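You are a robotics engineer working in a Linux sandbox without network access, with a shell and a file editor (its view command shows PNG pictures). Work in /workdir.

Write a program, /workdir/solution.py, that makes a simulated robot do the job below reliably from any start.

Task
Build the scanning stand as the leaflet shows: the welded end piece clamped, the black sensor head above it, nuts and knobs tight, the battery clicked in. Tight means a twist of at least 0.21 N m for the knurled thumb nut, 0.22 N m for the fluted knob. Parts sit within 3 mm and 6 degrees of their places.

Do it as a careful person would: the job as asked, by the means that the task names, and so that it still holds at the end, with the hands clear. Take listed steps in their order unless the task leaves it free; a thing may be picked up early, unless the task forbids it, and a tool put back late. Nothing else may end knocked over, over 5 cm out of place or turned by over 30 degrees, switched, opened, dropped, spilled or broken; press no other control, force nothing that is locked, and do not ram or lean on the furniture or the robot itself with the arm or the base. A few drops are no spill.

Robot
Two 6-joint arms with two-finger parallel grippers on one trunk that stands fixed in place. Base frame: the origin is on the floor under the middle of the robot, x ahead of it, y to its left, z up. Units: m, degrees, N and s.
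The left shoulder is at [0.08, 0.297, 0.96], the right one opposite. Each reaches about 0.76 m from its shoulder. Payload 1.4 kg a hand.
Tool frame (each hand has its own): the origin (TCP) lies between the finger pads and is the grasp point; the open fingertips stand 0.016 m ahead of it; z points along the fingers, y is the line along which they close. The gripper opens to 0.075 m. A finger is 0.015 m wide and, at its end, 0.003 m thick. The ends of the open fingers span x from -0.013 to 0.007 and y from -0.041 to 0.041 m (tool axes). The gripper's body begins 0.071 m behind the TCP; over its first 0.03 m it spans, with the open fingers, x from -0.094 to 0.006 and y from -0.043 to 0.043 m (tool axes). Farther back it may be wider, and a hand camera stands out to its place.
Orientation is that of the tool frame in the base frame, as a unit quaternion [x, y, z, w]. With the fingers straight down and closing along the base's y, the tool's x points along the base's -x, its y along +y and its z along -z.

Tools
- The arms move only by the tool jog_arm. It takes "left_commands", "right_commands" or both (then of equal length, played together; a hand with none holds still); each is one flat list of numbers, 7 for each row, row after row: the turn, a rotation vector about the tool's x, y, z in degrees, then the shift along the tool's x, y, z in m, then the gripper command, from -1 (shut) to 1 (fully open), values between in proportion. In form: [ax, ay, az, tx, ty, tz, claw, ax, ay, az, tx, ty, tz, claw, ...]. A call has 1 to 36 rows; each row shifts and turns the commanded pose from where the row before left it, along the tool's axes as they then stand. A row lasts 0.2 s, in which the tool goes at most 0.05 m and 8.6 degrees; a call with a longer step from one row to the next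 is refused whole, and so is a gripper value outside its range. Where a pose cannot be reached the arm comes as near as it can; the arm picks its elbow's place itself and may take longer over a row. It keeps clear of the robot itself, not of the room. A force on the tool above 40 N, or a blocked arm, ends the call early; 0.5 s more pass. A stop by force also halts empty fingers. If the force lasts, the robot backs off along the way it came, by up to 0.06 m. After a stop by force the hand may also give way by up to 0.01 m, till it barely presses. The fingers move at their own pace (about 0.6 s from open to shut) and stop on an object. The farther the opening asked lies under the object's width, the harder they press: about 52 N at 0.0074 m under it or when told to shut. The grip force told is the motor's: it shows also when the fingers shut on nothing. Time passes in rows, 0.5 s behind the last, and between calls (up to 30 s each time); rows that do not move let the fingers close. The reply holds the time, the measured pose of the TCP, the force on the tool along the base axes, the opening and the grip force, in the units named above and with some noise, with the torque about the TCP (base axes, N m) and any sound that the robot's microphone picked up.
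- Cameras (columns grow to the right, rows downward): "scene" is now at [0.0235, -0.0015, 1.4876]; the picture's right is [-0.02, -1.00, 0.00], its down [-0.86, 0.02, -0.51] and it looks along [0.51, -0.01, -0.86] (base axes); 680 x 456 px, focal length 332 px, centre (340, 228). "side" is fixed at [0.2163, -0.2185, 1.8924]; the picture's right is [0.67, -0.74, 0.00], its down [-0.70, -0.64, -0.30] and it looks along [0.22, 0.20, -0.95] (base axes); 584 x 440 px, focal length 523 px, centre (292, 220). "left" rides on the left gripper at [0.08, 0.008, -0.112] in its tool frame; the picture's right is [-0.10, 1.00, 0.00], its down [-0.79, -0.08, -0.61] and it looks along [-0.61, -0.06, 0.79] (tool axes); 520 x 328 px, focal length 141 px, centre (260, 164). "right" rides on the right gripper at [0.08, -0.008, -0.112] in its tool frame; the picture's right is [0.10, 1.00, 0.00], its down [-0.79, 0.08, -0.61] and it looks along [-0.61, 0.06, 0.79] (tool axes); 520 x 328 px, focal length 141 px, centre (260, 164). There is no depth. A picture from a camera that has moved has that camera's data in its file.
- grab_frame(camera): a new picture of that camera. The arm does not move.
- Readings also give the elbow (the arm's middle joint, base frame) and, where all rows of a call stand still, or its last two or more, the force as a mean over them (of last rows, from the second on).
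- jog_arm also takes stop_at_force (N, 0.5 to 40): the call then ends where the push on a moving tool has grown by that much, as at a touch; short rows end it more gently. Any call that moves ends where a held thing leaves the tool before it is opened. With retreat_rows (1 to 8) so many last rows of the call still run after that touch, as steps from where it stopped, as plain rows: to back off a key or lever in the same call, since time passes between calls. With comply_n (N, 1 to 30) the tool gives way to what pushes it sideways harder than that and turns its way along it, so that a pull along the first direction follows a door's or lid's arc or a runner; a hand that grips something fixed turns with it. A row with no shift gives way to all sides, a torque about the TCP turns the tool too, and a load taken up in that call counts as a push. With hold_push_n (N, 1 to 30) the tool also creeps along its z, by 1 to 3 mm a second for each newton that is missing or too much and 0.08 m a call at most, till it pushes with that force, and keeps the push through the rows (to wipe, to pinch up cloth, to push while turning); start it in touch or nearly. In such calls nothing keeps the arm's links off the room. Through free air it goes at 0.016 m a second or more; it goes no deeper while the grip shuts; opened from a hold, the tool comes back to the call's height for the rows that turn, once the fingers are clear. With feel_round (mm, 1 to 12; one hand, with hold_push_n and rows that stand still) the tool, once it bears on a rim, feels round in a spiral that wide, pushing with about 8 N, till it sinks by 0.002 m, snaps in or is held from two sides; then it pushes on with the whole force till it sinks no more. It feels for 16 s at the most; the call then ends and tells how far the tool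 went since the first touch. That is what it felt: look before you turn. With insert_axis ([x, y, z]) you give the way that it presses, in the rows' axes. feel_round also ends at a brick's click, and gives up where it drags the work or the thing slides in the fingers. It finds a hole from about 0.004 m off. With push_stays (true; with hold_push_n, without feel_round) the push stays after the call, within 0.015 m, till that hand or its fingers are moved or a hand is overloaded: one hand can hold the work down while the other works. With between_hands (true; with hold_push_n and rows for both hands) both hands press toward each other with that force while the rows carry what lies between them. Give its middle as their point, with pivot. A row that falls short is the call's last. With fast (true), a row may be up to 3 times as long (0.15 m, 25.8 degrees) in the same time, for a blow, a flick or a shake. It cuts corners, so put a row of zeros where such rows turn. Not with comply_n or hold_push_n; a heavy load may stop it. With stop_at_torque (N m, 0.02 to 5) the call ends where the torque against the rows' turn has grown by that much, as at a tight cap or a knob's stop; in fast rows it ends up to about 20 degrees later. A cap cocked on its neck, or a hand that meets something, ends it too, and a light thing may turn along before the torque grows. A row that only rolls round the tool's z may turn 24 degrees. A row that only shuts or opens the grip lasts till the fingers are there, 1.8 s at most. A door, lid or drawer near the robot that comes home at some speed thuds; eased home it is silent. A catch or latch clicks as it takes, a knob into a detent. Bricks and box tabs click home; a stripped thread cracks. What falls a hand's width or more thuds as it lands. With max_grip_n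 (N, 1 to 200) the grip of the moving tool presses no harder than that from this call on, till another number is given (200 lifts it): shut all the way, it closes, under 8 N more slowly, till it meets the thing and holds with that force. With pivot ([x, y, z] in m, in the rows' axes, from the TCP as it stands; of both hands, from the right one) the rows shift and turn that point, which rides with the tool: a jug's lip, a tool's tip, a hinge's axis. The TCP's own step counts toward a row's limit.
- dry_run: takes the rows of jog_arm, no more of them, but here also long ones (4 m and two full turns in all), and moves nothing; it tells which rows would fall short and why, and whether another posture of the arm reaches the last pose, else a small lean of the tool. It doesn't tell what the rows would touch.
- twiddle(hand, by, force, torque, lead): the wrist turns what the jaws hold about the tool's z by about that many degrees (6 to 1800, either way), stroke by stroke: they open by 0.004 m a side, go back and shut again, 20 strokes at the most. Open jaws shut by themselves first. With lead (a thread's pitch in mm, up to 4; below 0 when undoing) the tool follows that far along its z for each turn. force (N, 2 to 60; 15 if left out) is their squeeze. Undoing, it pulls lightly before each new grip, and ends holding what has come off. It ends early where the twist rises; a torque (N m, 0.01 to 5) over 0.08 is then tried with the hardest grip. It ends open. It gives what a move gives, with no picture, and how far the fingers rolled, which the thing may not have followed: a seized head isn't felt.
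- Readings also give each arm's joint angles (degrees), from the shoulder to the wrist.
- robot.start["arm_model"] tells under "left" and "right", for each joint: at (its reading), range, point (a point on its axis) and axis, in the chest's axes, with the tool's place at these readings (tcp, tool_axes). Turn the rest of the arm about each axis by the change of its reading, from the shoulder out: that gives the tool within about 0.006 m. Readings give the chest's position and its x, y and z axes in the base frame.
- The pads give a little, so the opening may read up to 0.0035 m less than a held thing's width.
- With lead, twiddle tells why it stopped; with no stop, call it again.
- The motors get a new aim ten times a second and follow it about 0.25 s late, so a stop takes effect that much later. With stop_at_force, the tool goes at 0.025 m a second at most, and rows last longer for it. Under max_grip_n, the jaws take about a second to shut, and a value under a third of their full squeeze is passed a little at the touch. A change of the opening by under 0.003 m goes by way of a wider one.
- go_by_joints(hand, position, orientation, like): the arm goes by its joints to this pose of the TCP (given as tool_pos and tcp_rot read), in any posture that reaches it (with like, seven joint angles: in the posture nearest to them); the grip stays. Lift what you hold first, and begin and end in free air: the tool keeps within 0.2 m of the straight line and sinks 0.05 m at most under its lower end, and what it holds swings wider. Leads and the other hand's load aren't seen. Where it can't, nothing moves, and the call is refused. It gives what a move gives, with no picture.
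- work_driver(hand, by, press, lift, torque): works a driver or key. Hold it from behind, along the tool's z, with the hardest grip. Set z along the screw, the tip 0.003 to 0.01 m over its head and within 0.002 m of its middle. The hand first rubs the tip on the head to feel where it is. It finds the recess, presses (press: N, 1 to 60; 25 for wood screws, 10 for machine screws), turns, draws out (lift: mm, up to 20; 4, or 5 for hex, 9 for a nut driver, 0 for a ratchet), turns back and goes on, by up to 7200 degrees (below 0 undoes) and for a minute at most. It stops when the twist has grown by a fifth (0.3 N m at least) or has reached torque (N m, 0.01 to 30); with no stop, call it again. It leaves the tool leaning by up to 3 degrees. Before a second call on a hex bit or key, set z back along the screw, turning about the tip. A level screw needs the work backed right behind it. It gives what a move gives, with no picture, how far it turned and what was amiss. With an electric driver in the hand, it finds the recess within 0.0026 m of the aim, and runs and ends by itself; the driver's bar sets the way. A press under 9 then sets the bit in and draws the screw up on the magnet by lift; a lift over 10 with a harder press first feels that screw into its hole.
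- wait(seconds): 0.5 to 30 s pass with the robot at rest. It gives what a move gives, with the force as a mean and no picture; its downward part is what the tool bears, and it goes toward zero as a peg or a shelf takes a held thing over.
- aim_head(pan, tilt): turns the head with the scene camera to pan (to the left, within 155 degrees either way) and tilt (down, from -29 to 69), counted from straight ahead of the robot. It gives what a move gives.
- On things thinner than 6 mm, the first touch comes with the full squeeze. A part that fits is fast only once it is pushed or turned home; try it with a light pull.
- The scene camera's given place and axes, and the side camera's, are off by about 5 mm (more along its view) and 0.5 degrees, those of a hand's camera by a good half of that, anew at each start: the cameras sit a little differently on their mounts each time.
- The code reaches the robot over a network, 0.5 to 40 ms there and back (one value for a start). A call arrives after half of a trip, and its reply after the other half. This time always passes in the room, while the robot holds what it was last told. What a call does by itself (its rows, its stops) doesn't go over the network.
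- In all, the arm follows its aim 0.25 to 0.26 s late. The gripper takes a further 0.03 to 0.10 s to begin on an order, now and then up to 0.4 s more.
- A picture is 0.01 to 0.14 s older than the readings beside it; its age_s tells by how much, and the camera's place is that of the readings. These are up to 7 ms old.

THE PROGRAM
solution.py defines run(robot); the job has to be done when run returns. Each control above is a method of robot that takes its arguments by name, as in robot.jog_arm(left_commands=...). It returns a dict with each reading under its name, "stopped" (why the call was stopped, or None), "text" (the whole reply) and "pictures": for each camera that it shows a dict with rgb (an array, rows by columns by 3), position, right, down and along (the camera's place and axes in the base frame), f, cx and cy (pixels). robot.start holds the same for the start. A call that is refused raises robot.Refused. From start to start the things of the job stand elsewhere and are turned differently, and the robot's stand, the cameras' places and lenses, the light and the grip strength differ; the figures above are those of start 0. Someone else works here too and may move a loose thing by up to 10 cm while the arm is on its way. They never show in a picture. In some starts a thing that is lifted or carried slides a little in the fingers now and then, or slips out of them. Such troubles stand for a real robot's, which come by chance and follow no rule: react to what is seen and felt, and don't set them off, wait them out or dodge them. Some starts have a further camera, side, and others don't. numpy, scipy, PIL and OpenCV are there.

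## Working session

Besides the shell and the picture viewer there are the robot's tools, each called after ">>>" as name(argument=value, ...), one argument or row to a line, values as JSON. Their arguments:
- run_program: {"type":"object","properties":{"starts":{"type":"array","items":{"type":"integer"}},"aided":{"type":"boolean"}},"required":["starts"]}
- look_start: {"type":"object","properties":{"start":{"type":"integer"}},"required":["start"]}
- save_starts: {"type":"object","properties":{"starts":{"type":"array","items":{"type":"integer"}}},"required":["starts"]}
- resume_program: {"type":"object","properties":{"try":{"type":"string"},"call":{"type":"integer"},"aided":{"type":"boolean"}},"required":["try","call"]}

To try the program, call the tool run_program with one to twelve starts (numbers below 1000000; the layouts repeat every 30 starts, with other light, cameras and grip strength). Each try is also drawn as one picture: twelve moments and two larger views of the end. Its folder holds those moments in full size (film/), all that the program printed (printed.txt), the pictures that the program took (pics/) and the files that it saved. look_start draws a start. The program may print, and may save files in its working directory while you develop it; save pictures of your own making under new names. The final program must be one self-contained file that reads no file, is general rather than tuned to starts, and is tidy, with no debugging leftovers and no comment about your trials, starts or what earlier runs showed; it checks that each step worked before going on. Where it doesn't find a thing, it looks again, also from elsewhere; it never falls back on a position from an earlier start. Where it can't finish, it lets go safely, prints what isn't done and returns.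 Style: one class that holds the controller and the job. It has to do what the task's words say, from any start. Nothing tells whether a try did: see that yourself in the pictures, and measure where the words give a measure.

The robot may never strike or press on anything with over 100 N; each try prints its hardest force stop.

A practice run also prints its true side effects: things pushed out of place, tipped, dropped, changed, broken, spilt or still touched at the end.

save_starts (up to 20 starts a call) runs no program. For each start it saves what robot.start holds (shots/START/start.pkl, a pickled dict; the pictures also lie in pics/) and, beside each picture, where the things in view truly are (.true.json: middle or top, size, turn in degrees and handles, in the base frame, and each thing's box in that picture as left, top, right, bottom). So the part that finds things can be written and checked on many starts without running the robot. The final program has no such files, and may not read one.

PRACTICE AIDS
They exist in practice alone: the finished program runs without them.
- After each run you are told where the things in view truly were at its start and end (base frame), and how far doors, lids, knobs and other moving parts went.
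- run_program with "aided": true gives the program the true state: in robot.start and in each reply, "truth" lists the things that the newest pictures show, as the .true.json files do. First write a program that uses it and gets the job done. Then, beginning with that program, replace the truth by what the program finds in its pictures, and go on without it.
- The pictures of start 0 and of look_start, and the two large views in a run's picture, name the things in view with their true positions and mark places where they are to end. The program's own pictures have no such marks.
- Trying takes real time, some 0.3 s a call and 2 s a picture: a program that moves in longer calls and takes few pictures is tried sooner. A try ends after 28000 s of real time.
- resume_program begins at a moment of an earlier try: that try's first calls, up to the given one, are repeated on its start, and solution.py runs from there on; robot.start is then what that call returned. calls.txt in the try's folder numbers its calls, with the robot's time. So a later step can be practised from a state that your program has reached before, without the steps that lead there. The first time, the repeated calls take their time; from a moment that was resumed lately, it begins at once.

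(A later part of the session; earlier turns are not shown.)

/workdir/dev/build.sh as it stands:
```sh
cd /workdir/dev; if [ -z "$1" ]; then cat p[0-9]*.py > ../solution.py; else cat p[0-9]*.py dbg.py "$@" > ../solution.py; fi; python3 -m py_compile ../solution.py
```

```bash
cd /workdir/dev && cat p70_motion.py p80_calib.py
```

```text
# -------------------------------------------------------------- the job

WIDE_OPEN = 0.075
MOVE_COST = 2.5
PUSH = 2.5
RUN_UP = 0.003


class StandBuilder:
    """Finds the parts, and puts them together in the leaflet's order."""

    def __init__(self, robot):
        self.robot = robot
        self.chance = np.random.default_rng(0)
        self.fixtures = [(TABLE, ORIGIN), (PLATE, ORIGIN), (RACKS, ORIGIN)]
        self.trunk = []
        self.parts = []
        self.scene_pose = None
        self.lost_at = np.zeros(3)
        self.arms = [self.new_arm('left', 1), self.new_arm('right', -1)]
        self.read(robot.start)

    def new_arm(self, name, side):
        stand = pose((0.06, 0.3 * side, 0.96))
        return Record(name=name, side=side, stand=stand, foot=stand, mount=None, errors=USUAL,
                      spread=np.diag(DOUBT ** 2), joints=None, command=None, synced=False,
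                      drag=np.array([-DRAG, DRAG]), ways=np.zeros(6), opening=WIDE_OPEN,
                      part=None, hold=None)

    # ---------------------------------------------------------- moving

    def read(self, reply):
        """Takes the readings of a reply into the arms' state."""
        for arm in self.arms:
            arm.angles = list(reply[f'{arm.name}_joint angles'])
            arm.gap = max(0.0, reply[f'{arm.name}_finger_gap'])
            arm.force = np.array(reply.get(f'{arm.name}_mean force')
                                 or reply[f'{arm.name}_wrist_force'])
            arm.moment = np.array(reply[f'{arm.name}_moment'])
            signs = (-arm.side, 1, 1, 1, arm.side, arm.side)
            tool = chain((np.delete(arm.angles, 2) - (0, 0, 90, 90, 90, 0)) * signs)[-1]
            tool[:3, 3] = reply[f'{arm.name}_tool_pos'] - arm.stand[:3, 3]
            before, arm.joints = arm.joints, joints_for(tool)
            if arm.command is None:
                arm.command, arm.synced = arm.joints, False
            if before is not None:
                self.forget(arm, np.exp(-np.abs(arm.joints - before).max() / 20))
            arm.sides = np.tanh((arm.command - arm.joints) / DRAG * 2)
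            self.locate(arm)
        return reply

    @staticmethod
    def locate(arm):
        arm.tool = true_tool(arm, arm.errors)
        arm.posture = arm.joints + joint_errors(arm.errors, arm.joints, arm.sides)
        if arm.part:
            arm.part.pose = arm.tool @ arm.hold

    @staticmethod
    def forget(arm, kept):
        """Lets the part of the hand's error that follows no rule fade to this share."""
        share = np.ones_like(DOUBT)
        share[WANDER] = kept
        arm.errors = arm.errors * share
        arm.spread = arm.spread * np.outer(share, share) + np.diag((1 - share ** 2) * DOUBT ** 2)

    def send(self, arm, commands, **options):
        """Plays these joint commands, one or more rows each; returns the last reply.

        A nearly straight elbow is moved slowly, since the hand then lags its readings.
        """
        if not arm.synced:
            self.sync(arm)
        commands = np.array([arm.command, *np.clip(commands, LOWEST - RESERVE, HIGHEST + RESERVE)])
        claw = float(np.clip(2 * arm.opening / WIDE_OPEN - 1, -1, 1))
        aims, rows = chain(commands)[-1], []
        lags = np.abs(np.diff(straightness(commands[:, 2] - STRAIGHT))) * 14
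        for aim, goal, lag in zip(aims, aims[1:], lags):
            count = 1 + int(max(np.linalg.norm(goal[:3, 3] - aim[:3, 3]) / 0.048, lag,
                                np.linalg.norm(turn_between(aim, goal)) / 8.4))
            steps = between(aim, goal, np.arange(count + 1) / count)
            rows += [[*turn_between(ORIGIN, change), *change[:3, 3], claw]
                     for change in inverse(steps[:-1]) @ steps[1:]]
        for first in range(0, len(rows), 36):
            flat = np.ravel(rows[first:first + 36]).tolist()
            reply = self.robot.jog_arm(**{f'{arm.name}_commands': flat}, **options)
            if reply['stopped']:
                break
        arm.command = None if reply['stopped'] else commands[-1]
        self.read(reply)
        if arm.part and arm.gap < arm.grip.width - 0.007:
            part, arm.part = arm.part, None
            self.drop_from_list(part)
            self.lost_at = middle_of(part)
            raise RuntimeError(f'the {part.name} slipped out of the fingers')
        return reply

    def sync(self, arm):
        """Gives the arm an absolute command, so that it is known where the next rows start."""
        aim = arm.stand @ chain(arm.command)[-1]
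        try:
            self.read(self.robot.go_by_joints(
                hand=arm.name, position=aim[:3, 3].tolist(), like=arm.angles,
                orientation=Rotation.from_matrix(aim[:3, :3]).as_quat().tolist()))
            arm.synced = True
        except self.robot.Refused:
            arm.synced = False

    @staticmethod
    def leads(arm, postures, ways):
        """How far the command must lead the readings, for friction and for what the hand holds."""
        lead = arm.drag.mean(0) + ways * (arm.drag[1] - arm.drag[0]) / 2
        if arm.part:
            kind = arm.part.kind
            lead = lead + strain(postures, apply(arm.hold, kind.shape.middle), kind.weight * Z)
        return lead

    def follow(self, arm, path, free=True, **options):
        """Moves through these true postures.

        In free air the friction is learnt from how far the joints trail at the end.
        """
        if leeway(arm, path[-1]) < min(leeway(arm, arm.posture), -4):
            raise RuntimeError(f'the {arm.name} arm does not reach so far')
        ways = []
        for step in np.diff(path, axis=0, prepend=[arm.posture]):
            arm.ways = np.clip(arm.ways + step / DRAG * 6, -1, 1)
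            ways.append(arm.ways)
        readings = path - joint_errors(arm.errors, path - arm.errors[OFFSET], np.array(ways))
        commands = readings + self.leads(arm, path, np.array(ways))
        reply = self.send(arm, [*commands, commands[-1]], **options)
        if free and reply['stopped']:
            raise RuntimeError(f"the {arm.name} arm was {reply['stopped']}")
        if free and np.linalg.norm((chain(readings[-1])[-1] - chain(arm.joints)[-1])[:3, 3]) > 0.03:
            arm.command, arm.synced = arm.joints, False
            raise RuntimeError(f'the {arm.name} arm fell short of its way')
        if free:
            weights = np.clip([-arm.ways, arm.ways], 0, 1)
            arm.drag = np.clip(arm.drag + 0.5 * weights * (readings[-1] - arm.joints),
                               [-2.5 * DRAG, -0.3 * DRAG], [0.3 * DRAG, 2.5 * DRAG])
        return reply

    def bear(self, arm, frame, force, rows=2):
        """Commands the held part to this pose, and so far beyond it as to exert this force."""
        tool = frame @ inverse(arm.hold)
        aim, lower = posture(arm, np.array([tool, shifted(tool, -2 * MM * Z)]))
        arm.ways = np.clip((lower - aim) / DRAG * 6, -1, 1)
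        command = (aim - joint_errors(arm.errors, arm.joints, arm.ways)
                   + self.leads(arm, aim, arm.ways)
                   + strain(aim, apply(arm.hold, arm.part.kind.tip), force))
        return self.send(arm, np.linspace(arm.command, command, rows + 1)[1:])

    def glide(self, arm, tool, step=0.012, **options):
        """Moves the tool straight to this pose."""
        count = 1 + int(max(np.linalg.norm(tool[:3, 3] - arm.tool[:3, 3]) / step,
                            np.linalg.norm(turn_between(arm.tool, tool)) / 6))
        tools = between(arm.tool, tool, np.arange(1, count + 1) / count)
        return self.follow(arm, posture(arm, tools), **options)

    def open_to(self, arm, opening, **options):
        arm.opening = min(opening, WIDE_OPEN)
        return self.send(arm, [arm.command] * 2, **options)

    def bodies(self, arm=None, without=None, alone=False):
        """All that may stand in the way of this arm, or in a camera's view."""
        skipped = (without, arm and arm.part)
        return (self.fixtures + (self.trunk if arm else [])
                + [(part.kind.shape, part.pose) for part in self.parts
                   if not any(part is other for other in skipped)]
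                + [body for other in self.arms if other is not arm and not alone
                   for body in arm_bodies(other)])

    def travel(self, arm, tool):
        """Moves the tool to this pose, round everything on the bench."""
        self.sync(arm)
        corners = self.route(arm, tool)
        places = chain(corners)[-1][:, :3, 3]
        rows = np.maximum(np.linalg.norm(np.diff(places, axis=0), axis=1) / 0.04,
                          np.abs(np.diff(corners, axis=0)).max(1) / 8)
        marks = np.r_[0, np.cumsum(rows + 1e-6)]
        count = int(marks[-1]) + 4
        pace = np.minimum(np.minimum(np.arange(count), np.arange(count)[::-1]) + 1, 3)
        stops = np.cumsum(pace) / pace.sum() * marks[-1]
        self.follow(arm, np.stack([np.interp(stops, marks, one) for one in corners.T], 1))

    def route(self, arm, tool):
        """The corners, as postures, of a short way with room to spare."""
        bodies, gap, load = self.bodies(arm), max(arm.gap, arm.opening), np.zeros((0, 4))
        if arm.part:
            edges = arm.part.kind.shape.edges
            points = apply(arm.hold, edges[::len(edges) // 70 + 1, :3])
            load = np.c_[points, np.full(len(points), 2 * MM)]
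        ends = np.array([arm.posture, posture(arm, tool)])
        at_ends = arm_room(arm, ends, gap, bodies, load)
        nodes = np.vstack([self.detours(arm, ends[0]), self.detours(arm, ends[1])])
        nodes = np.r_[ends, nodes[arm_room(arm, nodes, gap, bodies, load) > 0.004]]
        places = chain(nodes)[-1][:, :3, 3]
        lengths = (np.linalg.norm(places[:, None] - places, axis=2) + 0.03
                   + np.abs(nodes[:, None] - nodes).max(2) * 0.002)

        @cache
        def spare(first, second):
            count = 3 + int(lengths[first, second] / 0.012)
            postures = np.linspace(nodes[first], nodes[second], count)
            away = np.linalg.norm(chain(postures)[-1][:, None, :3, 3] - places[:2], axis=2)
            free = arm_room(arm, postures, gap, bodies, load)
            return np.where(free > (at_ends - MM + 0.15 * away).min(1), np.inf, free).min()

        for wanted in (0.022, 0.012, 0.004):
            costs = lengths.copy()
            while True:
                earlier = dijkstra(costs, indices=1, return_predecessors=True)[1]
                if earlier[0] < 0:
                    break
                way = [0]
                while way[-1] != 1:
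                    way.append(earlier[way[-1]])
                tight = next((leg for leg in zip(way, way[1:]) if spare(*leg) < wanted), None)
                if tight is None:
                    return nodes[way]
                costs[tight] = costs[tight[::-1]] = 0
        raise RuntimeError(f'the {arm.name} arm finds no free way')

    def detours(self, arm, joints):
        """Postures above this one and drawn back from it, also with the wrist straightened."""
        plain, out = joints * (1, 1, 1, 1, 0, 0), spin(Z, joints[0])[:3, 0]
        shifts = [up * Z - back * out for up in (0.03, 0.08, 0.14, 0.21, 0.3)
                  for back in (0, 0.04, 0.11, 0.22)]
        tools = np.array([shifted(true_chain(arm, one)[-1], shift)
                          for one in (joints, plain) for shift in shifts])
        postures = posture(arm, tools)
        return postures[leeway(arm, postures) > 0]

    def parking(self, arm):
        return arm.foot @ chain(np.array([48 * arm.side, -3, 9, -42, 0, 0.0]))[-1]

    def park(self, arm):
        if np.linalg.norm(arm.tool[:3, 3] - self.parking(arm)[:3, 3]) > 0.04:
            self.travel(arm, self.parking(arm))

    # ----------------------------------------------------- calibrating

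    def picture(self, camera):
        return view_of(self.robot.grab_frame(camera=camera)['pictures'][camera])

    def find_bench(self):
        """Clears the head camera's view, and finds the base plate in it."""
        for arm in self.arms:
            self.sync(arm)
            self.glide(arm, self.parking(arm), step=0.035)
        for tilt in (56, 50, 62):
            self.read(self.robot.aim_head(pan=0, tilt=tilt))
            view = self.picture('scene')
            guess = sweep(view, PLATE, pose((0.52, 0, 0.74)), (0.2, 0.3, 12))
            best = fit([(view, [])], PLATE, guess, np.c_[LEVEL * 0.03, LEVEL_TURN * 5,
                                                         camera_freedom(view, guess[:3, 3])],
                       (5, 4, 3, 2, 2, 2), most=600)
            if best.found > 0.55:
                bench = pose(best.pose[:3, 3], heading(best.pose[:3, 0]) * Z)
                self.scene_pose = inverse(best.pose) @ view.pose
                for arm in self.arms:
                    arm.foot = inverse(bench) @ arm.stand
                    self.locate(arm)
                view.pose = self.scene_pose
                self.trunk = [(TRUNK, inverse(bench))]
                leaning = pose((0.22, 0, 0), 30 * Y)
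                self.fixtures.append((LEAFLET, sweep(view, LEAFLET, leaning, (0.1, 0.2, 18))))
                return view
        raise RuntimeError('the base plate is not to be seen')

    def learn(self, arm, view, screens, shape, camera_for, far=False):
        """Corrects the arm's errors by how a known shape shows in a picture of its camera.

        camera_for gives the camera's pose in the shape's axes for given errors.
        """
        view.pose = camera_for(arm.errors)
        values, vectors = np.linalg.eigh(arm.spread / np.outer(DOUBT, DOUBT))
        root = DOUBT[:, None] * vectors * np.sqrt(values.clip(0, None))
        seeming = view.pose @ inverse(camera_for(arm.errors + 0.01 * root.T))
        turns = Rotation.from_matrix(seeming[:, :3, :3]).as_rotvec(degrees=True)
        freedom = 100 * np.c_[apply(seeming, shape.middle) - shape.middle, turns].T
        if far:
            best = search(view, screens, shape, ORIGIN, freedom)
        else:
            best = fit([(view, screens)], shape, ORIGIN, freedom, (5, 4, 3, 2, 2, 2), most=500)
        if best.count < 100 or best.found < 0.6 or np.linalg.norm(best.amounts) > 8:
            return False
        arm.errors = arm.errors + root @ best.amounts
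        arm.spread = root @ np.linalg.solve(np.eye(len(root)) + best.told / 2, root.T)
        view.pose = camera_for(arm.errors)
        return True

    def look(self, arm, far=False):
        """A picture from the hand, whose pose is corrected by the base plate where that shows."""
        def on_hand(errors):
            return arm.mount @ small_motion(errors[..., MOUNT])

        view = self.picture(arm.name)
        if arm.mount is None:
            arm.mount = inverse(arm.stand @ chain(arm.joints)[-1]) @ view.pose
        if far:
            self.learn(arm, view, [], finger_outline(arm.gap), on_hand, far)
        self.forget(arm, 0.97)
        screens = self.bodies(arm)[2:] + arm_bodies(arm)[-1:]
        if arm.part:
            screens.append((arm.part.kind.shape, arm.part.pose))
        view.anchored = self.learn(arm, view, screens, PLATE,
                                   lambda errors: true_tool(arm, errors) @ on_hand(errors), far)
        self.locate(arm)
        view.robot = [body for one in self.arms for body in arm_bodies(one)[-(one is arm):]]
        return view

    def overview(self):
        """A picture from the head, with the arms out of the way."""
        for arm in self.arms:
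            self.park(arm)
        view = self.picture('scene')
        view.pose = self.scene_pose
        view.robot = [body for arm in self.arms for body in arm_bodies(arm)]
        return view

    def viewpoints(self, arm, target, nearest, farthest, margin=0.025, without=None):
        """Tool poses, with room round them, from which the hand's camera sees this point."""
        count, uniform = 5000, self.chance.uniform
        swing = heading(target - arm.foot[:3, 3])
        tools = (spin(Z, swing + uniform(-80, 80, count)) @ spin(Y, uniform(-80, 0, count))
                 @ spin(Z, uniform(-90, 90, count)) @ FINGERS_DOWN)
        rays = unit(np.c_[uniform(-0.42, -0.1, count), uniform(-0.5, 0.5, count), np.ones(count)])
        spots = EYE + rays * uniform(nearest, farthest, (count, 1))
        tools = shifted(tools, target - np.einsum('nij,nj->ni', tools[:, :3, :3], spots))
        tools = tools[leeway(arm, posture(arm, tools)) > 12][:500]
        free = arm_room(arm, posture(arm, tools), WIDE_OPEN, self.bodies(arm), enough=2 * margin)
        tools = tools[free > margin]
        return tools[~hidden(target, apply(tools, EYE), self.bodies(arm, without), 0)]

    def calibrate(self, arm):
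        """Looks at the base plate from unlike postures till the arm's errors are known."""
        seen = []
        for _ in range(16):
            tools = self.viewpoints(arm, 0.03 * Z, 0.2, 0.36, 0.03 if seen else 0.06)
            eyes = apply(tools, EYE)
            bent = posture(arm, tools)[:, 2] > STRAIGHT + 40 * (len(seen) < 3)
            tools = tools[bent & (angle(eyes, Z) < (65 if seen else 50))]
            postures = posture(arm, tools)
            if seen:
                merit = np.linalg.norm((postures[:, None] - seen) * (3, 1, 1, 1, 1, 0.5),
                                       axis=2).min(1)
            else:
                merit = -np.abs(postures[:, 4:]).sum(1)
            self.travel(arm, tools[np.argmax(merit)])
            if self.look(arm, far=True).anchored:
                seen.append(postures[np.argmax(merit)])
            if len(seen) == 7:
                return self.park(arm)
        raise RuntimeError(f'the {arm.name} camera does not find the base plate')
```

```bash
cd /workdir/dev && cat p81_find.py p82_plan.py p83_handle.py p84_insert.py
```

```text
    # --------------------------------------------------- finding parts

    def shots(self, views, without=None):
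        """Each view with its colour evidence and with what may hide a part in it."""
        known = self.fixtures[3:] + [(part.kind.shape, part.pose) for part in self.parts
                                     if part is not without]
        shots = []
        for view in views:
            screens = self.fixtures[1:3] + known + view.robot
            if view.colours is None:
                view.colours = colour_maps(view, screens)
            shots.append((view, evidence(view, known + view.robot), screens))
        return shots

    def lacking(self, name):
        return len(KINDS[name].seats) - sum(part.name == name for part in self.parts)

    def spot(self, views, centre, reach, wanted):
        """Adds the parts of the wanted kinds that show within reach of the centre."""
        def add(name, score, frame):
            self.parts.append(Record(name=name, kind=KINDS[name], pose=frame, seat=None,
                                     score=score + 0.5 * len(views)))

        for frame in POST_RACK if 'square post' in wanted else ():
            vacant = all(apart(part.pose[:3, 3], frame[:3, 3]) > 0.015 for part in self.parts)
            if vacant and apart(frame[:3, 3], centre) < reach:
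                score, frame = settled(self.shots(views), KINDS['square post'], frame)
                if score > 0.2:
                    add('square post', score + 1, frame)
        for names in SEARCH_ORDER:
            names = [name for name in names
                     if name in wanted and (self.lacking(name) or name != 'square post')]
            shots, found, taken = names and self.shots(views), [], []
            for name in names:
                kind = KINDS[name]
                for place in blobs(*shots[0][:2], kind, centre, reach)[:len(kind.seats) * 5 - 2]:
                    score, frame = best_pose(shots, kind, place)
                    size = cover(views[0], [(kind.shape, frame)], kind.colour).sum() + 1
                    if score > LIKELY:
                        found.append((score + 0.3 * np.log(size), score, frame, name))
            for _, score, frame, name in sorted(found, key=lambda one: -one[0]):
                body = [(KINDS[name].shape, frame)]
                mask = cover(views[0], body)
                if (mask & cover(views[0], taken)).sum() < 0.35 * mask.sum():
                    add(name, score, frame)
                    taken += body
            for name in names:
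                while self.lacking(name) < 0:
                    self.drop_from_list(min(self.loose(name), key=lambda part: part.score))

    def loose(self, name=None):
        return [part for part in self.parts if part.seat is None and name in (None, part.name)
                and not any(part is arm.part for arm in self.arms)]

    def drop_from_list(self, part):
        self.parts = [other for other in self.parts if other is not part]

    def shows(self, views, part):
        """How much the views look like the part where it is thought to be."""
        return settled(self.shots(views, part), part.kind, part.pose)[0]

    def renew(self, views, centre, reach):
        """Finds the loose parts round this point afresh; hidden ones are kept as they were."""
        stale = [part for part in self.loose() if apart(middle_of(part), centre) < reach]
        for part in stale:
            self.drop_from_list(part)
        colours = [part.kind.colour for part in stale]
        self.spot(views, centre, reach + 0.02, [name for name in KINDS if self.lacking(name)
                                                or KINDS[name].colour in colours])
        for part in stale:
            alone = all(apart(middle_of(part), middle_of(other)) > 0.02 for other in self.loose())
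            if alone and self.lacking(part.name) and self.shows(views, part) > -0.35:
                part.score = 0
                self.parts.append(part)

    def measure(self, views, part):
        """Fits a part closely, and lets it lean or stand higher if the views ask for that."""
        shots = self.shots(views, part)
        score, part.pose = settled(shots, part.kind, part.pose, tip=0.3)
        free_score, free = settled(shots, part.kind, part.pose, tip=15, rise=10 * MM)
        free_score, free = settled(shots, part.kind, free, tip=15, rise=10 * MM)
        if free_score > score and angle(free[:3, 2], part.pose[:3, 2]) > 4:
            part.pose = free

    def take_turn(self, arm):
        """Gets the other arm out of this one's way."""
        for other in self.arms:
            if other is not arm:
                self.park(other)

    def close_views(self, point, size, without=None):
        """Two pictures of a place, from unlike sides, by the nearer hand."""
        arm = min(self.arms, key=lambda one: apart(one.foot[:3, 3], point))
        self.take_turn(arm)
        arm.opening, views = WIDE_OPEN, []
        tools = np.vstack([self.viewpoints(arm, point, near + size, near + size + 0.08,
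                                           without=without) for near in (0.13, 0.21, 0.29)])
        if not len(tools):
            raise RuntimeError('no hand can look there')
        eyes = apply(tools, EYE) - point
        cost = (np.abs(angle(eyes, Z) - 33) / 20 + np.linalg.norm(eyes, axis=1) * 12
                + np.abs(posture(arm, tools) - arm.posture).max(1) / 150)
        for _ in range(2):
            best = np.argmin(cost)
            self.travel(arm, tools[best])
            views.append(self.look(arm))
            cost += 3 * ramp(angle(eyes, eyes[best]), 50, 0)
        return views

    def survey(self, name):
        """Looks for a missing part with the head, and then place by place with the hands."""
        self.spot([self.overview()], 0.1 * X, 0.64, [name])
        places = corners_of((-0.15, 0, 0.16), np.linspace(-0.5, 0.5, 7), (0.02,))
        for place in places[np.argsort(apart(places, self.lost_at))]:
            if self.loose(name):
                return
            with suppress(RuntimeError):
                self.renew(self.close_views(place, 0.07), place, 0.1)

    def find(self, name, near):
        """A loose part of this kind, freshly seen from close by."""
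        for _ in range(6):
            if not self.loose(name):
                self.survey(name)
            if not self.loose(name):
                break
            part = min(self.loose(name), key=lambda one: apart(middle_of(one), near))
            middle = middle_of(part)
            views = self.close_views(middle + 0.01 * Z, part.kind.shape.radius, part)
            self.renew(views, middle, 0.06)
            for part in self.loose(name):
                if apart(middle_of(part), middle) < 0.03:
                    self.measure(views, part)
                    return part
            self.lost_at = middle
        raise LookupError(f'no {name} is to be found')


    # -------------------------------------------------------- planning

    def pose_costs(self, arm, tools, width, lift, bodies):
        """How awkward it is to grip at each of these tool poses and to come and go from above."""
        costs = np.full(len(tools), np.inf)
        postures = posture(arm, np.array([shifted(tools, up * Z)
                                          for up in (0, 6 * MM, lift / 2, lift)]))
        within = leeway(arm, postures).min(0) > 0
        if within.any():
            postures = postures[:, within]
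            free = arm_room(arm, postures, width + 10 * MM, bodies, enough=0.016)
            cost = (3 * ramp(free[1:].min(0), 0.016, 0) ** 3
                    + 2 * ramp(leeway(arm, postures).min(0), 15, 0) ** 2
                    + 2 * ramp(postures[..., 2].min(0) - STRAIGHT, 45, 5) ** 2)
            costs[within] = np.where(free.min(0) > 0.8 * MM, cost, np.inf)
        return costs

    def grip_costs(self, arm, part, frames, grips, fussy=1):
        """For each of these poses of the part and each grip, the cost and the tool's pose."""
        bodies, lift = self.bodies(arm, part, alone=True), part.kind.depth + 0.01
        tools = (np.array(frames)[:, None, None] @ part.kind.twins
                 @ np.array([grip.tool for grip in grips])[:, None])
        costs = np.zeros(tools.shape[:3]) + [[grip.cost] for grip in grips]
        for width in {grip.width for grip in grips}:
            alike = [grip.width == width for grip in grips]
            costs[:, alike] += self.pose_costs(arm, tools[:, alike].reshape(-1, 4, 4), width, lift,
                                               bodies).reshape(len(frames), sum(alike), -1)
        sight = angle(apply(tools, EYE) - np.array(frames)[:, None, None, :3, 3], Z)
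        costs += fussy * ((sight - 35) / 45) ** 2 + (angle(tools[..., :3, 2], -Z) / 70) ** 2
        best = costs.argmin(2)
        return costs.min(2), np.take_along_axis(tools, best[..., None, None, None], 2)[:, :, 0]

    def stations(self, part, rests):
        """Free poses, on the table or the plate, in which the part can rest for a new grip."""
        shape, bodies = part.kind.shape, self.bodies(None, part, alone=True)
        spots = corners_of(np.arange(-0.185, 0.1, 0.015), np.arange(-0.48, 0.49, 0.015), (0,))
        spots[:, 2] = ground_height(spots)
        free, stations = np.zeros(len(spots)), []
        for level in (0, DECK * MM):
            on = np.isclose(spots[:, 2], level)
            free[on] = room(spots[on, None] + np.outer((0.004, 0.025, 0.05), Z), 0,
                            higher_than(level, bodies), 0.12)
        merit = np.minimum(free, shape.radius + 0.025) - 0.05 * apart(spots, -0.08 * X)
        for _ in range(9):
            spot = spots[np.argmax(merit)]
            merit[apart(spots, spot) < 0.075] = -1
            frames = shifted(np.array([frame for frame, _ in rest_poses(part.kind, rests, 22.5)]),
                             spot)
            points = apply(frames, shape.points)
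            feet = points[..., 2] < spot[2] + MM
            borne = (np.isclose(ground_height(points), spot[2]) & (points[..., 0] > -0.22)
                     & (apart(points[..., None, :], HOLES).min(-1) > 0.007))
            spare = room(points, 0, higher_than(spot[2], bodies))
            stations += [Record(pose=frame, depth=0, seat=None, cost=1 - 30 * more)
                         for frame, more, firm in zip(frames, spare, (borne | ~feet).all(1))
                         if firm and more > 0.008]
        return stations

    def sockets(self, part):
        """Empty holes of the plate in which the part can stand for a new grip."""
        frames = {'square post': part.kind.seats}.get(part.name, [])
        if part.name in PEGS:
            frames = pose(np.c_[SPARE_HOLES, [6] * 4] * MM)
        return [Record(pose=frame, depth=part.kind.depth, seat=None, cost=0) for frame in frames
                if all(apart(other.pose[:3, 3], frame[:3, 3]) > 0.02 for other in self.parts)]

    def move(self, arm, part, grip, target):
        """The move of a part to a target with this grip, with the part's pose at both ends."""
        start, end = (self.grip_costs(arm, part, [frame], [grip], fussy)[1][0, 0]
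                      @ inverse(grip.tool) for frame, fussy in ((part.pose, 0.5), (target.pose, 1)))
        return Record(arm=arm, grip=grip, start=start, end=end, depth=target.depth,
                      seat=target.seat)

    def plan(self, part, goal):
        """The first move on the cheapest way of a part to its goal, if there is a way."""
        kind, targets = part.kind, [Record(pose=part.pose, cost=0), goal]
        costs = np.array([[self.grip_costs(arm, part, [one.pose], kind.grips, fussy)[0][0]
                           for arm in self.arms] for one, fussy in zip(targets, (0.5, 1))])
        standing = part.name in PEGS or part.name == 'square post'
        for stage, enough in enumerate((2 * MOVE_COST + 0.5, 4 * MOVE_COST, np.inf)):
            sums = costs[:, None] + costs
            moves = sums.min((2, 3)) + MOVE_COST + [one.cost for one in targets]
            total, then = dijkstra(moves.T, indices=1, return_predecessors=True)
            if total[0] < enough:
                arm, grip = np.unravel_index(sums[0, then[0]].argmin(), costs.shape[1:])
                return self.move(self.arms[arm], part, kind.grips[grip], targets[then[0]])
            more = (self.stations(part, kind.rests[1:]) if stage else self.sockets(part)
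                    if standing else self.stations(part, kind.rests[:1]))
            if more and stage < 2:
                targets += more
                costs = np.r_[costs, np.stack([
                    self.grip_costs(arm, part, [one.pose for one in more], kind.grips)[0]
                    for arm in self.arms], 1)]
        return None


    # -------------------------------------------------------- handling

    def approach(self, arm, tool, within=0.8 * MM):
        """Glides to a pose, and makes up for what friction leaves undone."""
        for _ in range(3):
            self.glide(arm, tool)
            if np.linalg.norm(arm.tool[:3, 3] - tool[:3, 3]) < within:
                break

    def track(self, arm, part):
        """Looks whether a part is still where it was, and refines its pose."""
        shots = self.shots([self.look(arm)], part)
        turn = 0.01 if part.kind.round and abs(part.pose[2, 2]) > 0.95 else 2
        best = fit([shots[0][::2]], part.kind.shape, part.pose,
                   np.diag([2 * MM, 2 * MM, MM, 0.3, 0.3, turn]), (5, 4, 3, 2, 2, 2))
        if best.count > 30 and likeness(*shots[0][:2], part.kind, best.pose, shots[0][2])[0] < 0:
            raise RuntimeError(f'the {part.name} has been moved')
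        part.pose = best.pose
        return best

    def pick(self, part, move):
        arm, grip, part.pose = move.arm, move.grip, move.start
        self.take_turn(arm)
        tool, bodies = part.pose @ grip.tool, self.bodies(arm, part)
        top = apply(part.pose, part.kind.shape.points)[:, 2].max()
        hover = max(top + 0.022 - tool[2, 3], 0.025)
        way = posture(arm, np.array([shifted(tool, up * Z) for up in (0, hover / 2, hover)]))
        arm.opening = max((min(grip.width + more * MM, WIDE_OPEN) for more in (24, 17, 10)),
                          key=lambda gap: arm_room(arm, way, gap, bodies, enough=0.005).min() // MM)
        self.travel(arm, shifted(tool, hover * Z))
        for up in (0.008, 0):
            self.track(arm, part)
            self.approach(arm, shifted(part.pose @ grip.tool, up * Z), 1.5 * MM + up)
        self.open_to(arm, 0, max_grip_n=200)
        if abs(arm.gap - grip.width + MM) > 0.005:
            raise RuntimeError(f'the fingers missed the {part.name}')
        hold = inverse(arm.tool) @ part.pose
        point, across = apply(hold, grip.point), hold[:3, :3] @ grip.tool[:3, 1]
        centring = pose(-point[1] * Y, unit(np.cross(across, Y)) * angle(across, Y))
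        arm.part, arm.hold, arm.grip = part, about(point, centring) @ hold, grip
        self.glide(arm, shifted(arm.tool, (part.kind.depth + 0.01) * Z), step=0.008)

    def check_hold(self, arm, slack=1.0):
        """Looks how the part sits in the fingers; its distance from the camera does not show."""
        part, view = arm.part, self.look(arm)
        axes, freedom = arm.tool[:3, :3], np.zeros((6, 5))
        turns = axes * (0.6, 2.0, 0.01 if part.kind.round else 0.5)
        lever = middle_of(part) - apply(part.pose, arm.grip.point)
        freedom[:3, 0] = unit(np.cross(axes[:, 1], middle_of(part) - view.pose[:3, 3])) * 1.5 * MM
        freedom[:3, 1] = axes[:, 1] * 0.5 * MM
        freedom[:, 2:] = np.r_[np.cross(np.radians(turns.T), lever).T, turns]
        best = fit([(view, view.robot + self.bodies(arm)[1:])], part.kind.shape, part.pose,
                   freedom * slack, (5, 4, 3, 2, 2, 2))
        arm.hold = inverse(arm.tool) @ best.pose
        self.locate(arm)
        return best

    def carry(self, arm, frame, height, **options):
        """Glides the held part to this height over a pose."""
        self.glide(arm, shifted(frame, height * Z) @ inverse(arm.hold), step=0.004, **options)

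    def place(self, move):
        arm, part = move.arm, move.arm.part
        self.check_hold(arm)
        self.travel(arm, shifted(move.end, (move.depth + 0.012) * Z) @ inverse(arm.hold))
        self.check_hold(arm)
        if move.depth:
            self.insert(arm, move.end)
        else:
            self.carry(arm, move.end, 0.005)
            self.carry(arm, move.end, 0, free=False)
            self.bear(arm, shifted(move.end, offset(part, move.end)), -1.5 * Z)
        self.release(arm)
        part.pose, part.seat = move.end, move.seat

    def release(self, arm):
        part = arm.part
        self.bear(arm, part.pose, 0 * Z)
        arm.part = None
        self.open_to(arm, arm.gap + 0.012)
        top = apply(part.pose, part.kind.shape.points)[:, 2].max()
        self.glide(arm, shifted(arm.tool, np.clip(top + 0.022 - arm.tool[2, 3], 0.02, 0.04) * Z))

    def put_down(self, arm):
        """Sets the held part down at the handiest free place."""
        part = arm.part
        targets = self.sockets(part) or self.stations(part, part.kind.rests[:1])
        costs = self.grip_costs(arm, part, [one.pose for one in targets], [arm.grip])[0]
        self.place(self.move(arm, part, arm.grip, targets[np.argmin(costs)]))

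    # ------------------------------------------------------- inserting

    def leaning(self, arm, mouth):
        """A way to stroke the held part over the mouth, and its leaning pose there."""
        kind = arm.part.kind
        ways = kind.ways @ mouth[:3, :3].T
        frames = about(apply(mouth, kind.tip), pose(turn=np.cross(Z, ways) * kind.lean)) @ mouth
        costs = self.pose_costs(arm, frames @ inverse(arm.hold), arm.grip.width - 0.008, 0.01,
                                self.bodies(arm)).clip(None, 9)
        costs -= 0.01 * leeway(arm, posture(arm, frames @ inverse(arm.hold)))
        lever = np.linalg.norm(arm.grip.point - kind.tip)
        costs += np.abs(ways @ arm.tool[:3, 0]) * lever / 0.05
        best = np.argmin(costs + self.chance.uniform(0, 0.7, len(ways)) * (costs < 8))
        return ways[best], frames[best]

    def hook(self, arm, mouth):
        """Strokes the leaning part over the mouth till it catches; False if it slides past."""
        part = arm.part
        way, frame = self.leaning(arm, mouth)
        start = shifted(frame, -RUN_UP * way)
        self.carry(arm, start, 0.009)
        self.carry(arm, start, 0.005, free=False)
        self.check_hold(arm, 0.5)
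        self.carry(arm, start, 0, free=False)
        for pull in np.arange(0, 4.6, 0.5):
            off = offset(part, frame)
            if off[2] < -0.004:
                break
            if off @ way > 0.004 + pull * MM:
                return False
            ahead = unit((max(off @ way, 0) + 0.005) * way - off * (1, 1, 0))
            self.bear(arm, shifted(frame, off), pull * ahead - PUSH * Z)
        return True

    def sink(self, arm, goal, strokes=10):
        """Presses the held part down upright, and works it to and fro wherever it sticks."""
        part, before, stuck = arm.part, np.inf, 0
        while stuck < strokes:
            off = offset(part, goal)
            if off[2] < 0:
                return
            stuck = stuck + 1 if off[2] > before - MM else 0
            before, pull = min(before, off[2]), min(0.7 * stuck, 3)
            way = unit((self.chance.normal(0, 0.5 * MM, 3) - off) * (1, 1, 0))
            twist = about(apply(goal, part.kind.tip), spin(Z, pull * self.chance.uniform(-1, 1)))
            self.bear(arm, shifted(twist @ goal, off), pull * way - (PUSH + 1) * Z, 3)

    def insert(self, arm, goal):
        """Works the held part into its seat, and looks whether it is down."""
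        part = arm.part
        for attempt in range(10):
            aside = self.chance.normal(0, min(0.5 * attempt, 1.2) * MM, 3) * (1, 1, 0)
            mouth = shifted(goal, aside + part.kind.depth * Z)
            if not part.kind.lean:
                self.carry(arm, mouth, 0.005)
                self.check_hold(arm, 0.5)
                self.carry(arm, mouth, 0, free=False)
            if not part.kind.lean or self.hook(arm, mouth):
                self.sink(arm, goal)
            self.bear(arm, shifted(goal, offset(part, goal)), -PUSH * Z, 3)
            self.check_hold(arm, 0.5)
            off = offset(part, goal)
            sight = unit(middle_of(part) - apply(arm.tool, EYE))
            if off[2] - sight[2] * (off[:2] @ sight[:2]) / (sight[:2] @ sight[:2] + 0.3) < 0.0025:
                self.bear(arm, shifted(goal, off), -8 * Z, 3)
                return
            over = off[2] - part.kind.depth
            if abs(over) < 0.005:
                arm.hold = inverse(arm.tool) @ shifted(part.pose, -0.7 * over * sight / sight[2])
            self.glide(arm, shifted(arm.tool, (0.01 - min(over, 0)) * Z), step=0.004, free=False)
            self.sync(arm)
        raise RuntimeError(f'the {part.name} does not go into its seat')
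```

```bash
cd /workdir/dev && cat dbg.py e8.py ed.py m1.py u.py
```

```text
import pickle, time, builtins, traceback
np.set_printoptions(precision=1,suppress=True,linewidth=200,floatmode='fixed')
_f = open('out.txt', 'w')
def log(*a): builtins.print(*a, file=_f, flush=True)
def six(T): return np.r_[T[:3,3]*1e3,turn_between(ORIGIN,T)]
class Spy:
    def __init__(s, r): s.r = r; s.start = r.start; s.Refused = r.Refused; s.n = 0; s.t = 0; s.truth = []; s.last = None
    def __getattr__(s, name):
        def call(**k):
            out = getattr(s.r, name)(**k); s.n += 1; s.t = out.get('t', s.t)
            if name == 'grab_frame': s.truth = out.get('truth') or []
            else: s.last = out
            return out
        return call
def short(x):
    if isinstance(x, Record): return getattr(x, 'name', None) or (f'found {x.found:.2f}/{x.count} amt {x.amounts}' if hasattr(x, 'found') else f'{x.arm.name} grip{six(x.grip.tool)} -> {six(x.end)} seat {x.seat} q{posture(x.arm,x.end@x.grip.tool)}' if hasattr(x,'end') else f'grip{six(x.tool)}' if hasattr(x, 'width') else f'target{six(x.pose)} seat {x.seat}' if hasattr(x, 'seat') else 'R')
    if isinstance(x, np.ndarray): return str(six(x) if x.shape == (4, 4) else x * 1e3)
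    if isinstance(x, (list, tuple)): return ' '.join(short(y) for y in x)
    return f'{x:.4g}' if isinstance(x, float) else '' if callable(x) or isinstance(x, dict) or x is None else str(x)
class Dbg(StandBuilder):
    def __init__(s, robot): super().__init__(Spy(robot)); s.file = open('log.pkl', 'wb'); s.k = 0; s.depth = 0
    def keep(s, view, **more):
        d = {k: v for k, v in vars(view).items() if k in ('pose', 'focal', 'centre', 'anchored')}
        d['png'] = cv2.imencode('.png', view.rgb.astype(np.uint8))[1]
        d.update(n=s.robot.n, truth=s.robot.truth, parts=[(p.name, p.pose, p.seat) for p in s.parts], leaflet=s.fixtures[-1][1],
                 held=[(a.part.name, a.part.pose) for a in s.arms if a.part],
                 arms=[{k: v for k, v in vars(a).items() if k not in ('part', 'spread')} for a in s.arms], **more)
        pickle.dump(d, s.file); s.file.flush(); s.k += 1
    def look(s, arm, far=False):
        before = arm.tool; v = super().look(arm, far)
        log('  ' * s.depth + f'look#{s.k}', arm.name[0], *([np.r_[(arm.tool[:3,3]-before[:3,3])*1e3, turn_between(before, arm.tool)]] if v.anchored else []))
        s.keep(v, cam=arm.name); return v
    def overview(s):
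        v = super().overview(); log('  ' * s.depth + f'scene#{s.k}'); s.keep(v, cam='scene'); return v
    def read(s, r):
        extra = [l for l in r.get('text', '').split('\n') if l and not l.startswith(('t:', 'left_', 'right_', 'chest', 'head pan')) and 'allow a turn' not in l]
        if hasattr(s, 'k') and (extra or r.get('stopped')): log('  ' * s.depth + f'!! n{s.robot.n}', r.get('stopped'), '|', ' / '.join(extra)[:400])
        return super().read(r)
    def bear(s, arm, frame, force, rows=2):
        r = super().bear(arm, frame, force, rows); g = getattr(s, 'goal', None)
        if g is not None: log('  ' * s.depth + 'b', force, '>', np.r_[offset(arm.part, g) * 1e3, turn_between(g, arm.part.pose)], f'{arm.force[2]:.1f}')
        return r
    def place(s, move):
        s.goal = move.end; a = move.arm
        log('  ' * s.depth + f'place n{s.robot.n} t{s.robot.t:.0f} gap {a.gap*1e3:.1f} force', a.force, 'hold err', six(a.hold @ a.grip.tool)); super().place(move)
    def check_hold(s, arm, slack=1.):
        b = super().check_hold(arm, slack); g = getattr(s, 'goal', ORIGIN)
        log('  ' * s.depth + 'hold', short(b), '>', np.r_[offset(arm.part, g) * 1e3, turn_between(g, arm.part.pose)], f'{arm.force[2]:.1f}'); return b
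    def checkpoint(s):
        s.read(s.robot.wait(seconds=.5))
        for p in s.parts: del p.kind
        pickle.dump({k: v for k, v in vars(s).items() if k not in ('robot', 'file', 'k', 'depth')}, open(f'state{s.robot.n}.pkl', 'wb')); log('CHECKPOINT', s.robot.n)
        for p in s.parts: p.kind = KINDS[p.name]
    def restore(s, path):
        vars(s).update(pickle.load(open(path, 'rb'))); s.robot.n = int(path.split('state')[-1][:-4])
        for p in s.parts: p.kind = KINDS[p.name]
        s.read(s.robot.start)
def traced(name, entry):
    def call(s, *a, **k):
        if entry: log('  ' * s.depth + f'{name} n{s.robot.n} t{s.robot.t:.0f}', short(a))
        s.depth += entry
        try: out = getattr(StandBuilder, name)(s, *a, **k)
        except RuntimeError as e: log('  ' * s.depth + 'RAISED', name, e); raise
        finally: s.depth -= entry
        if short(out): log('  ' * (s.depth + entry) + name + ' ->', short(out))
        return out
    if hasattr(StandBuilder, name): setattr(Dbg, name, call)
for _n in 'calibrate find plan pick insert release screw recover verify fetch survey fit_part hook sink put_down'.split(): traced(_n, 1)
for _n in 'track'.split(): traced(_n, 0)
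def job(s,names):
    for name in names:
        for i,F in enumerate(KINDS[name].seats):
            if any(p.name==name and p.seat==i for p in s.parts): continue
            s.checkpoint(); goal=Record(pose=F,depth=KINDS[name].depth,seat=i,cost=0); near=F[:3,3]
            for k in range(4):
                part=s.find(name,near); m=s.plan(part,goal); s.pick(part,m); s.place(m); near=part.pose[:3,3]
                if m.seat is not None: break
    s.checkpoint()
def run(robot):
    s=Dbg(robot); s.find_bench(); s.spot([s.overview()],.1*X,.64,KINDS); log('lack',[n for n in KINDS if s.lacking(n)])
    for a in s.arms: s.calibrate(a); log(a.errors[OFFSET],a.errors[SHORT])
    try: job(s,list(KINDS)[:4])
    except Exception: log(traceback.format_exc())
def sub(f,a,b):
    f+='_'
    import glob
    f,=glob.glob('/workdir/dev/'+f+'*.py'); s=open(f).read(); assert s.count(a)==1,(f,s.count(a),a); open(f,'w').write(s.replace(a,b))
def cut(f,a,z,b):
    f+='_'
    import glob
    f,=glob.glob('/workdir/dev/'+f+'*.py'); s=open(f).read(); assert s.count(a)==1,(f,s.count(a),a); i=s.index(a); j=s.index(z,i+1) if z else len(s); open(f,'w').write(s[:i]+b+s[j:])
import glob,pickle,time,u,sys
exec(''.join(open(f).read() for f in sorted(glob.glob('/workdir/dev/p[0-9]*.py'))))
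np.set_printoptions(precision=2,suppress=True,linewidth=200,floatmode='fixed',sign=' ')
_s=open('/workdir/dev/m0.py').read(); exec(_s[_s.index('def overlay'):_s.index('def locate')]+_s[_s.index('def sharp'):])
def six(T): return np.r_[T[:3,3]*1e3,turn_between(ORIGIN,T)]
def bench(s):
    P=[t for t in u.truth(s%30) if t['name']=='square post']; return np.array([round(P[0]['centre'][0]-.595,2)+.482,round(min(p['centre'][1] for p in P)-.286,2),.74])
def readlog(run):
    out=[]
    with open(f'/workdir/runs/{run}/log.pkl','rb') as f:
        while True:
            try: d=pickle.load(f)
            except Exception: break
            out.append(Record(**d))
    return out
def full(r):
    v=Record(**vars(r)); v.rgb=cv2.imdecode(r.png,1).astype(np.float32); v.floor=np.float32(.15*v.rgb.mean()+1); v.fields={}
    v.arms=[fixarm(a) for a in r.arms]
    if r.cam in('left','right'): v.arm=v.arms[r.cam=='right']; v.hand=arm_bodies(v.arm)[-1]
    return v
_full=full
def full(r):
    v=_full(r); v.colours=None
    v.robot=[b for a in v.arms for b in (arm_bodies(a) if a.name!=r.cam else arm_bodies(a)[-1:])]
    return v
def mock(l):
    s=StandBuilder.__new__(StandBuilder); s.parts=[]; s.fixtures=[(TABLE,ORIGIN),(PLATE,ORIGIN),(RACKS,ORIGIN),(LEAFLET,l.leaflet)]; s.chance=np.random.default_rng(0)
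    s.arms=[fixarm(a) for a in l.arms]; s.trunk=[(TRUNK,s.arms[0].foot@inverse(s.arms[0].stand))]; return s
def mid(p): return apply(p.pose,p.kind.shape.middle)
def truths(L,s):
    T=[]
    for l in L:
        for t in l.truth:
            n=[k for k in KINDS if k.split()[-1] in t['name']]
            if n and all(np.linalg.norm(np.array(t['centre'])-o['centre'])>.008 for o in T): T.append({**t,'name':n[0],'c':np.array(t['centre'])-bench(s)})
    return T
def fixarm(a):
    a=Record(**{**a,'part':None})
    if a.errors.ndim==2: a.errors=np.r_[a.errors[:6].ravel(),0]; a.posture=posture(a,a.tool)
    return a
def ideal(s,c=0.,short=0.):
    b=StandBuilder.__new__(StandBuilder); b.parts=[]; b.chance=np.random.default_rng(0); W=pose(-bench(s))
    b.fixtures=[(TABLE,ORIGIN),(PLATE,ORIGIN),(RACKS,ORIGIN),(LEAFLET,pose((.2,0,0),30*Y))]; b.trunk=[(TRUNK,W)]
    b.arms=[b.new_arm('left',1),b.new_arm('right',-1)]
    for a in b.arms:
        a.foot=W@a.stand; a.errors=0*USUAL; a.errors[6]=c; a.errors[SHORT]=short; a.joints=np.array([48*a.side,-3,9,-42,0,0.]); a.sides=np.zeros(6); a.gap=.075; b.locate(a)
    return b
import pickle, json, glob, cv2, numpy as np
def load(s): return pickle.load(open(f'/workdir/shots/{s}/start.pkl','rb'))
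def truth(s):
    seen={}
    for f in glob.glob(f'/workdir/shots/{s}/pics/*.true.json'):
        for t in json.load(open(f))['things']:
            seen[(t['name'],tuple(t.get('centre',t.get('top',[]))))]=t
    return [seen[k] for k in sorted(seen)]
def proj(p,X):
    d=np.asarray(X)-p['position']; z=d@p['along']
    return np.stack([p['cx']+p['f']*(d@p['right'])/z,p['cy']+p['f']*(d@p['down'])/z],-1)
def ray(p,u,v):
    d=np.array(p['along'])+np.array(p['right'])*(u-p['cx'])/p['f']+np.array(p['down'])*(v-p['cy'])/p['f']
    return d/np.linalg.norm(d)
def back(p,u,v,z):
    d=ray(p,u,v); return np.array(p['position'])+d*(z-p['position'][2])/d[2]
def ortho(p,z,x0=0.2,x1=0.9,y0=-0.7,y1=0.7,res=0.002):
    xs=np.arange(x1,x0,-res); ys=np.arange(y1,y0,-res)
    X=np.stack([*np.meshgrid(xs,ys,indexing='ij'),np.full((len(xs),len(ys)),z)],-1)
    uv=proj(p,X).astype(np.float32)-0.5
    return cv2.remap(p['rgb'],uv[...,0],uv[...,1],cv2.INTER_CUBIC)
def save(n,im,k=1):
    if k!=1: im=cv2.resize(im,None,fx=k,fy=k,interpolation=cv2.INTER_CUBIC)
    cv2.imwrite(f'/workdir/v/{n}.png',im[...,::-1] if im.ndim==3 else im)
def tile(ims,n):
    h=max(i.shape[0] for i in ims); w=max(i.shape[1] for i in ims)
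    out=np.zeros((h*((len(ims)+n-1)//n),w*n,3),np.uint8)
    for k,i in enumerate(ims): out[k//n*h:k//n*h+i.shape[0],k%n*w:k%n*w+i.shape[1]]=i
    return out
def look(p,target,half,n=400):
    """virtual upright view toward target; half = half width in m at the target's distance"""
    a=np.array(target,float)-p['position']; d=np.linalg.norm(a); a/=d
    r=np.cross(a,[0,0,1.]); r/=np.linalg.norm(r); dn=np.cross(a,r)
    t=(np.arange(n)+.5-n/2)/(n/2)*half
    X=np.array(target)+t[None,:,None]*r+t[:,None,None]*dn
    uv=proj(p,X).astype(np.float32)-0.5
    return cv2.remap(p['rgb'],uv[...,0],uv[...,1],cv2.INTER_CUBIC)
```

```bash
cd /workdir/dev && sh build.sh e8.py && ls ../runs | tail -5
```

```text
017_start1
018_start1
019_start1
020_start1
021_start1
```

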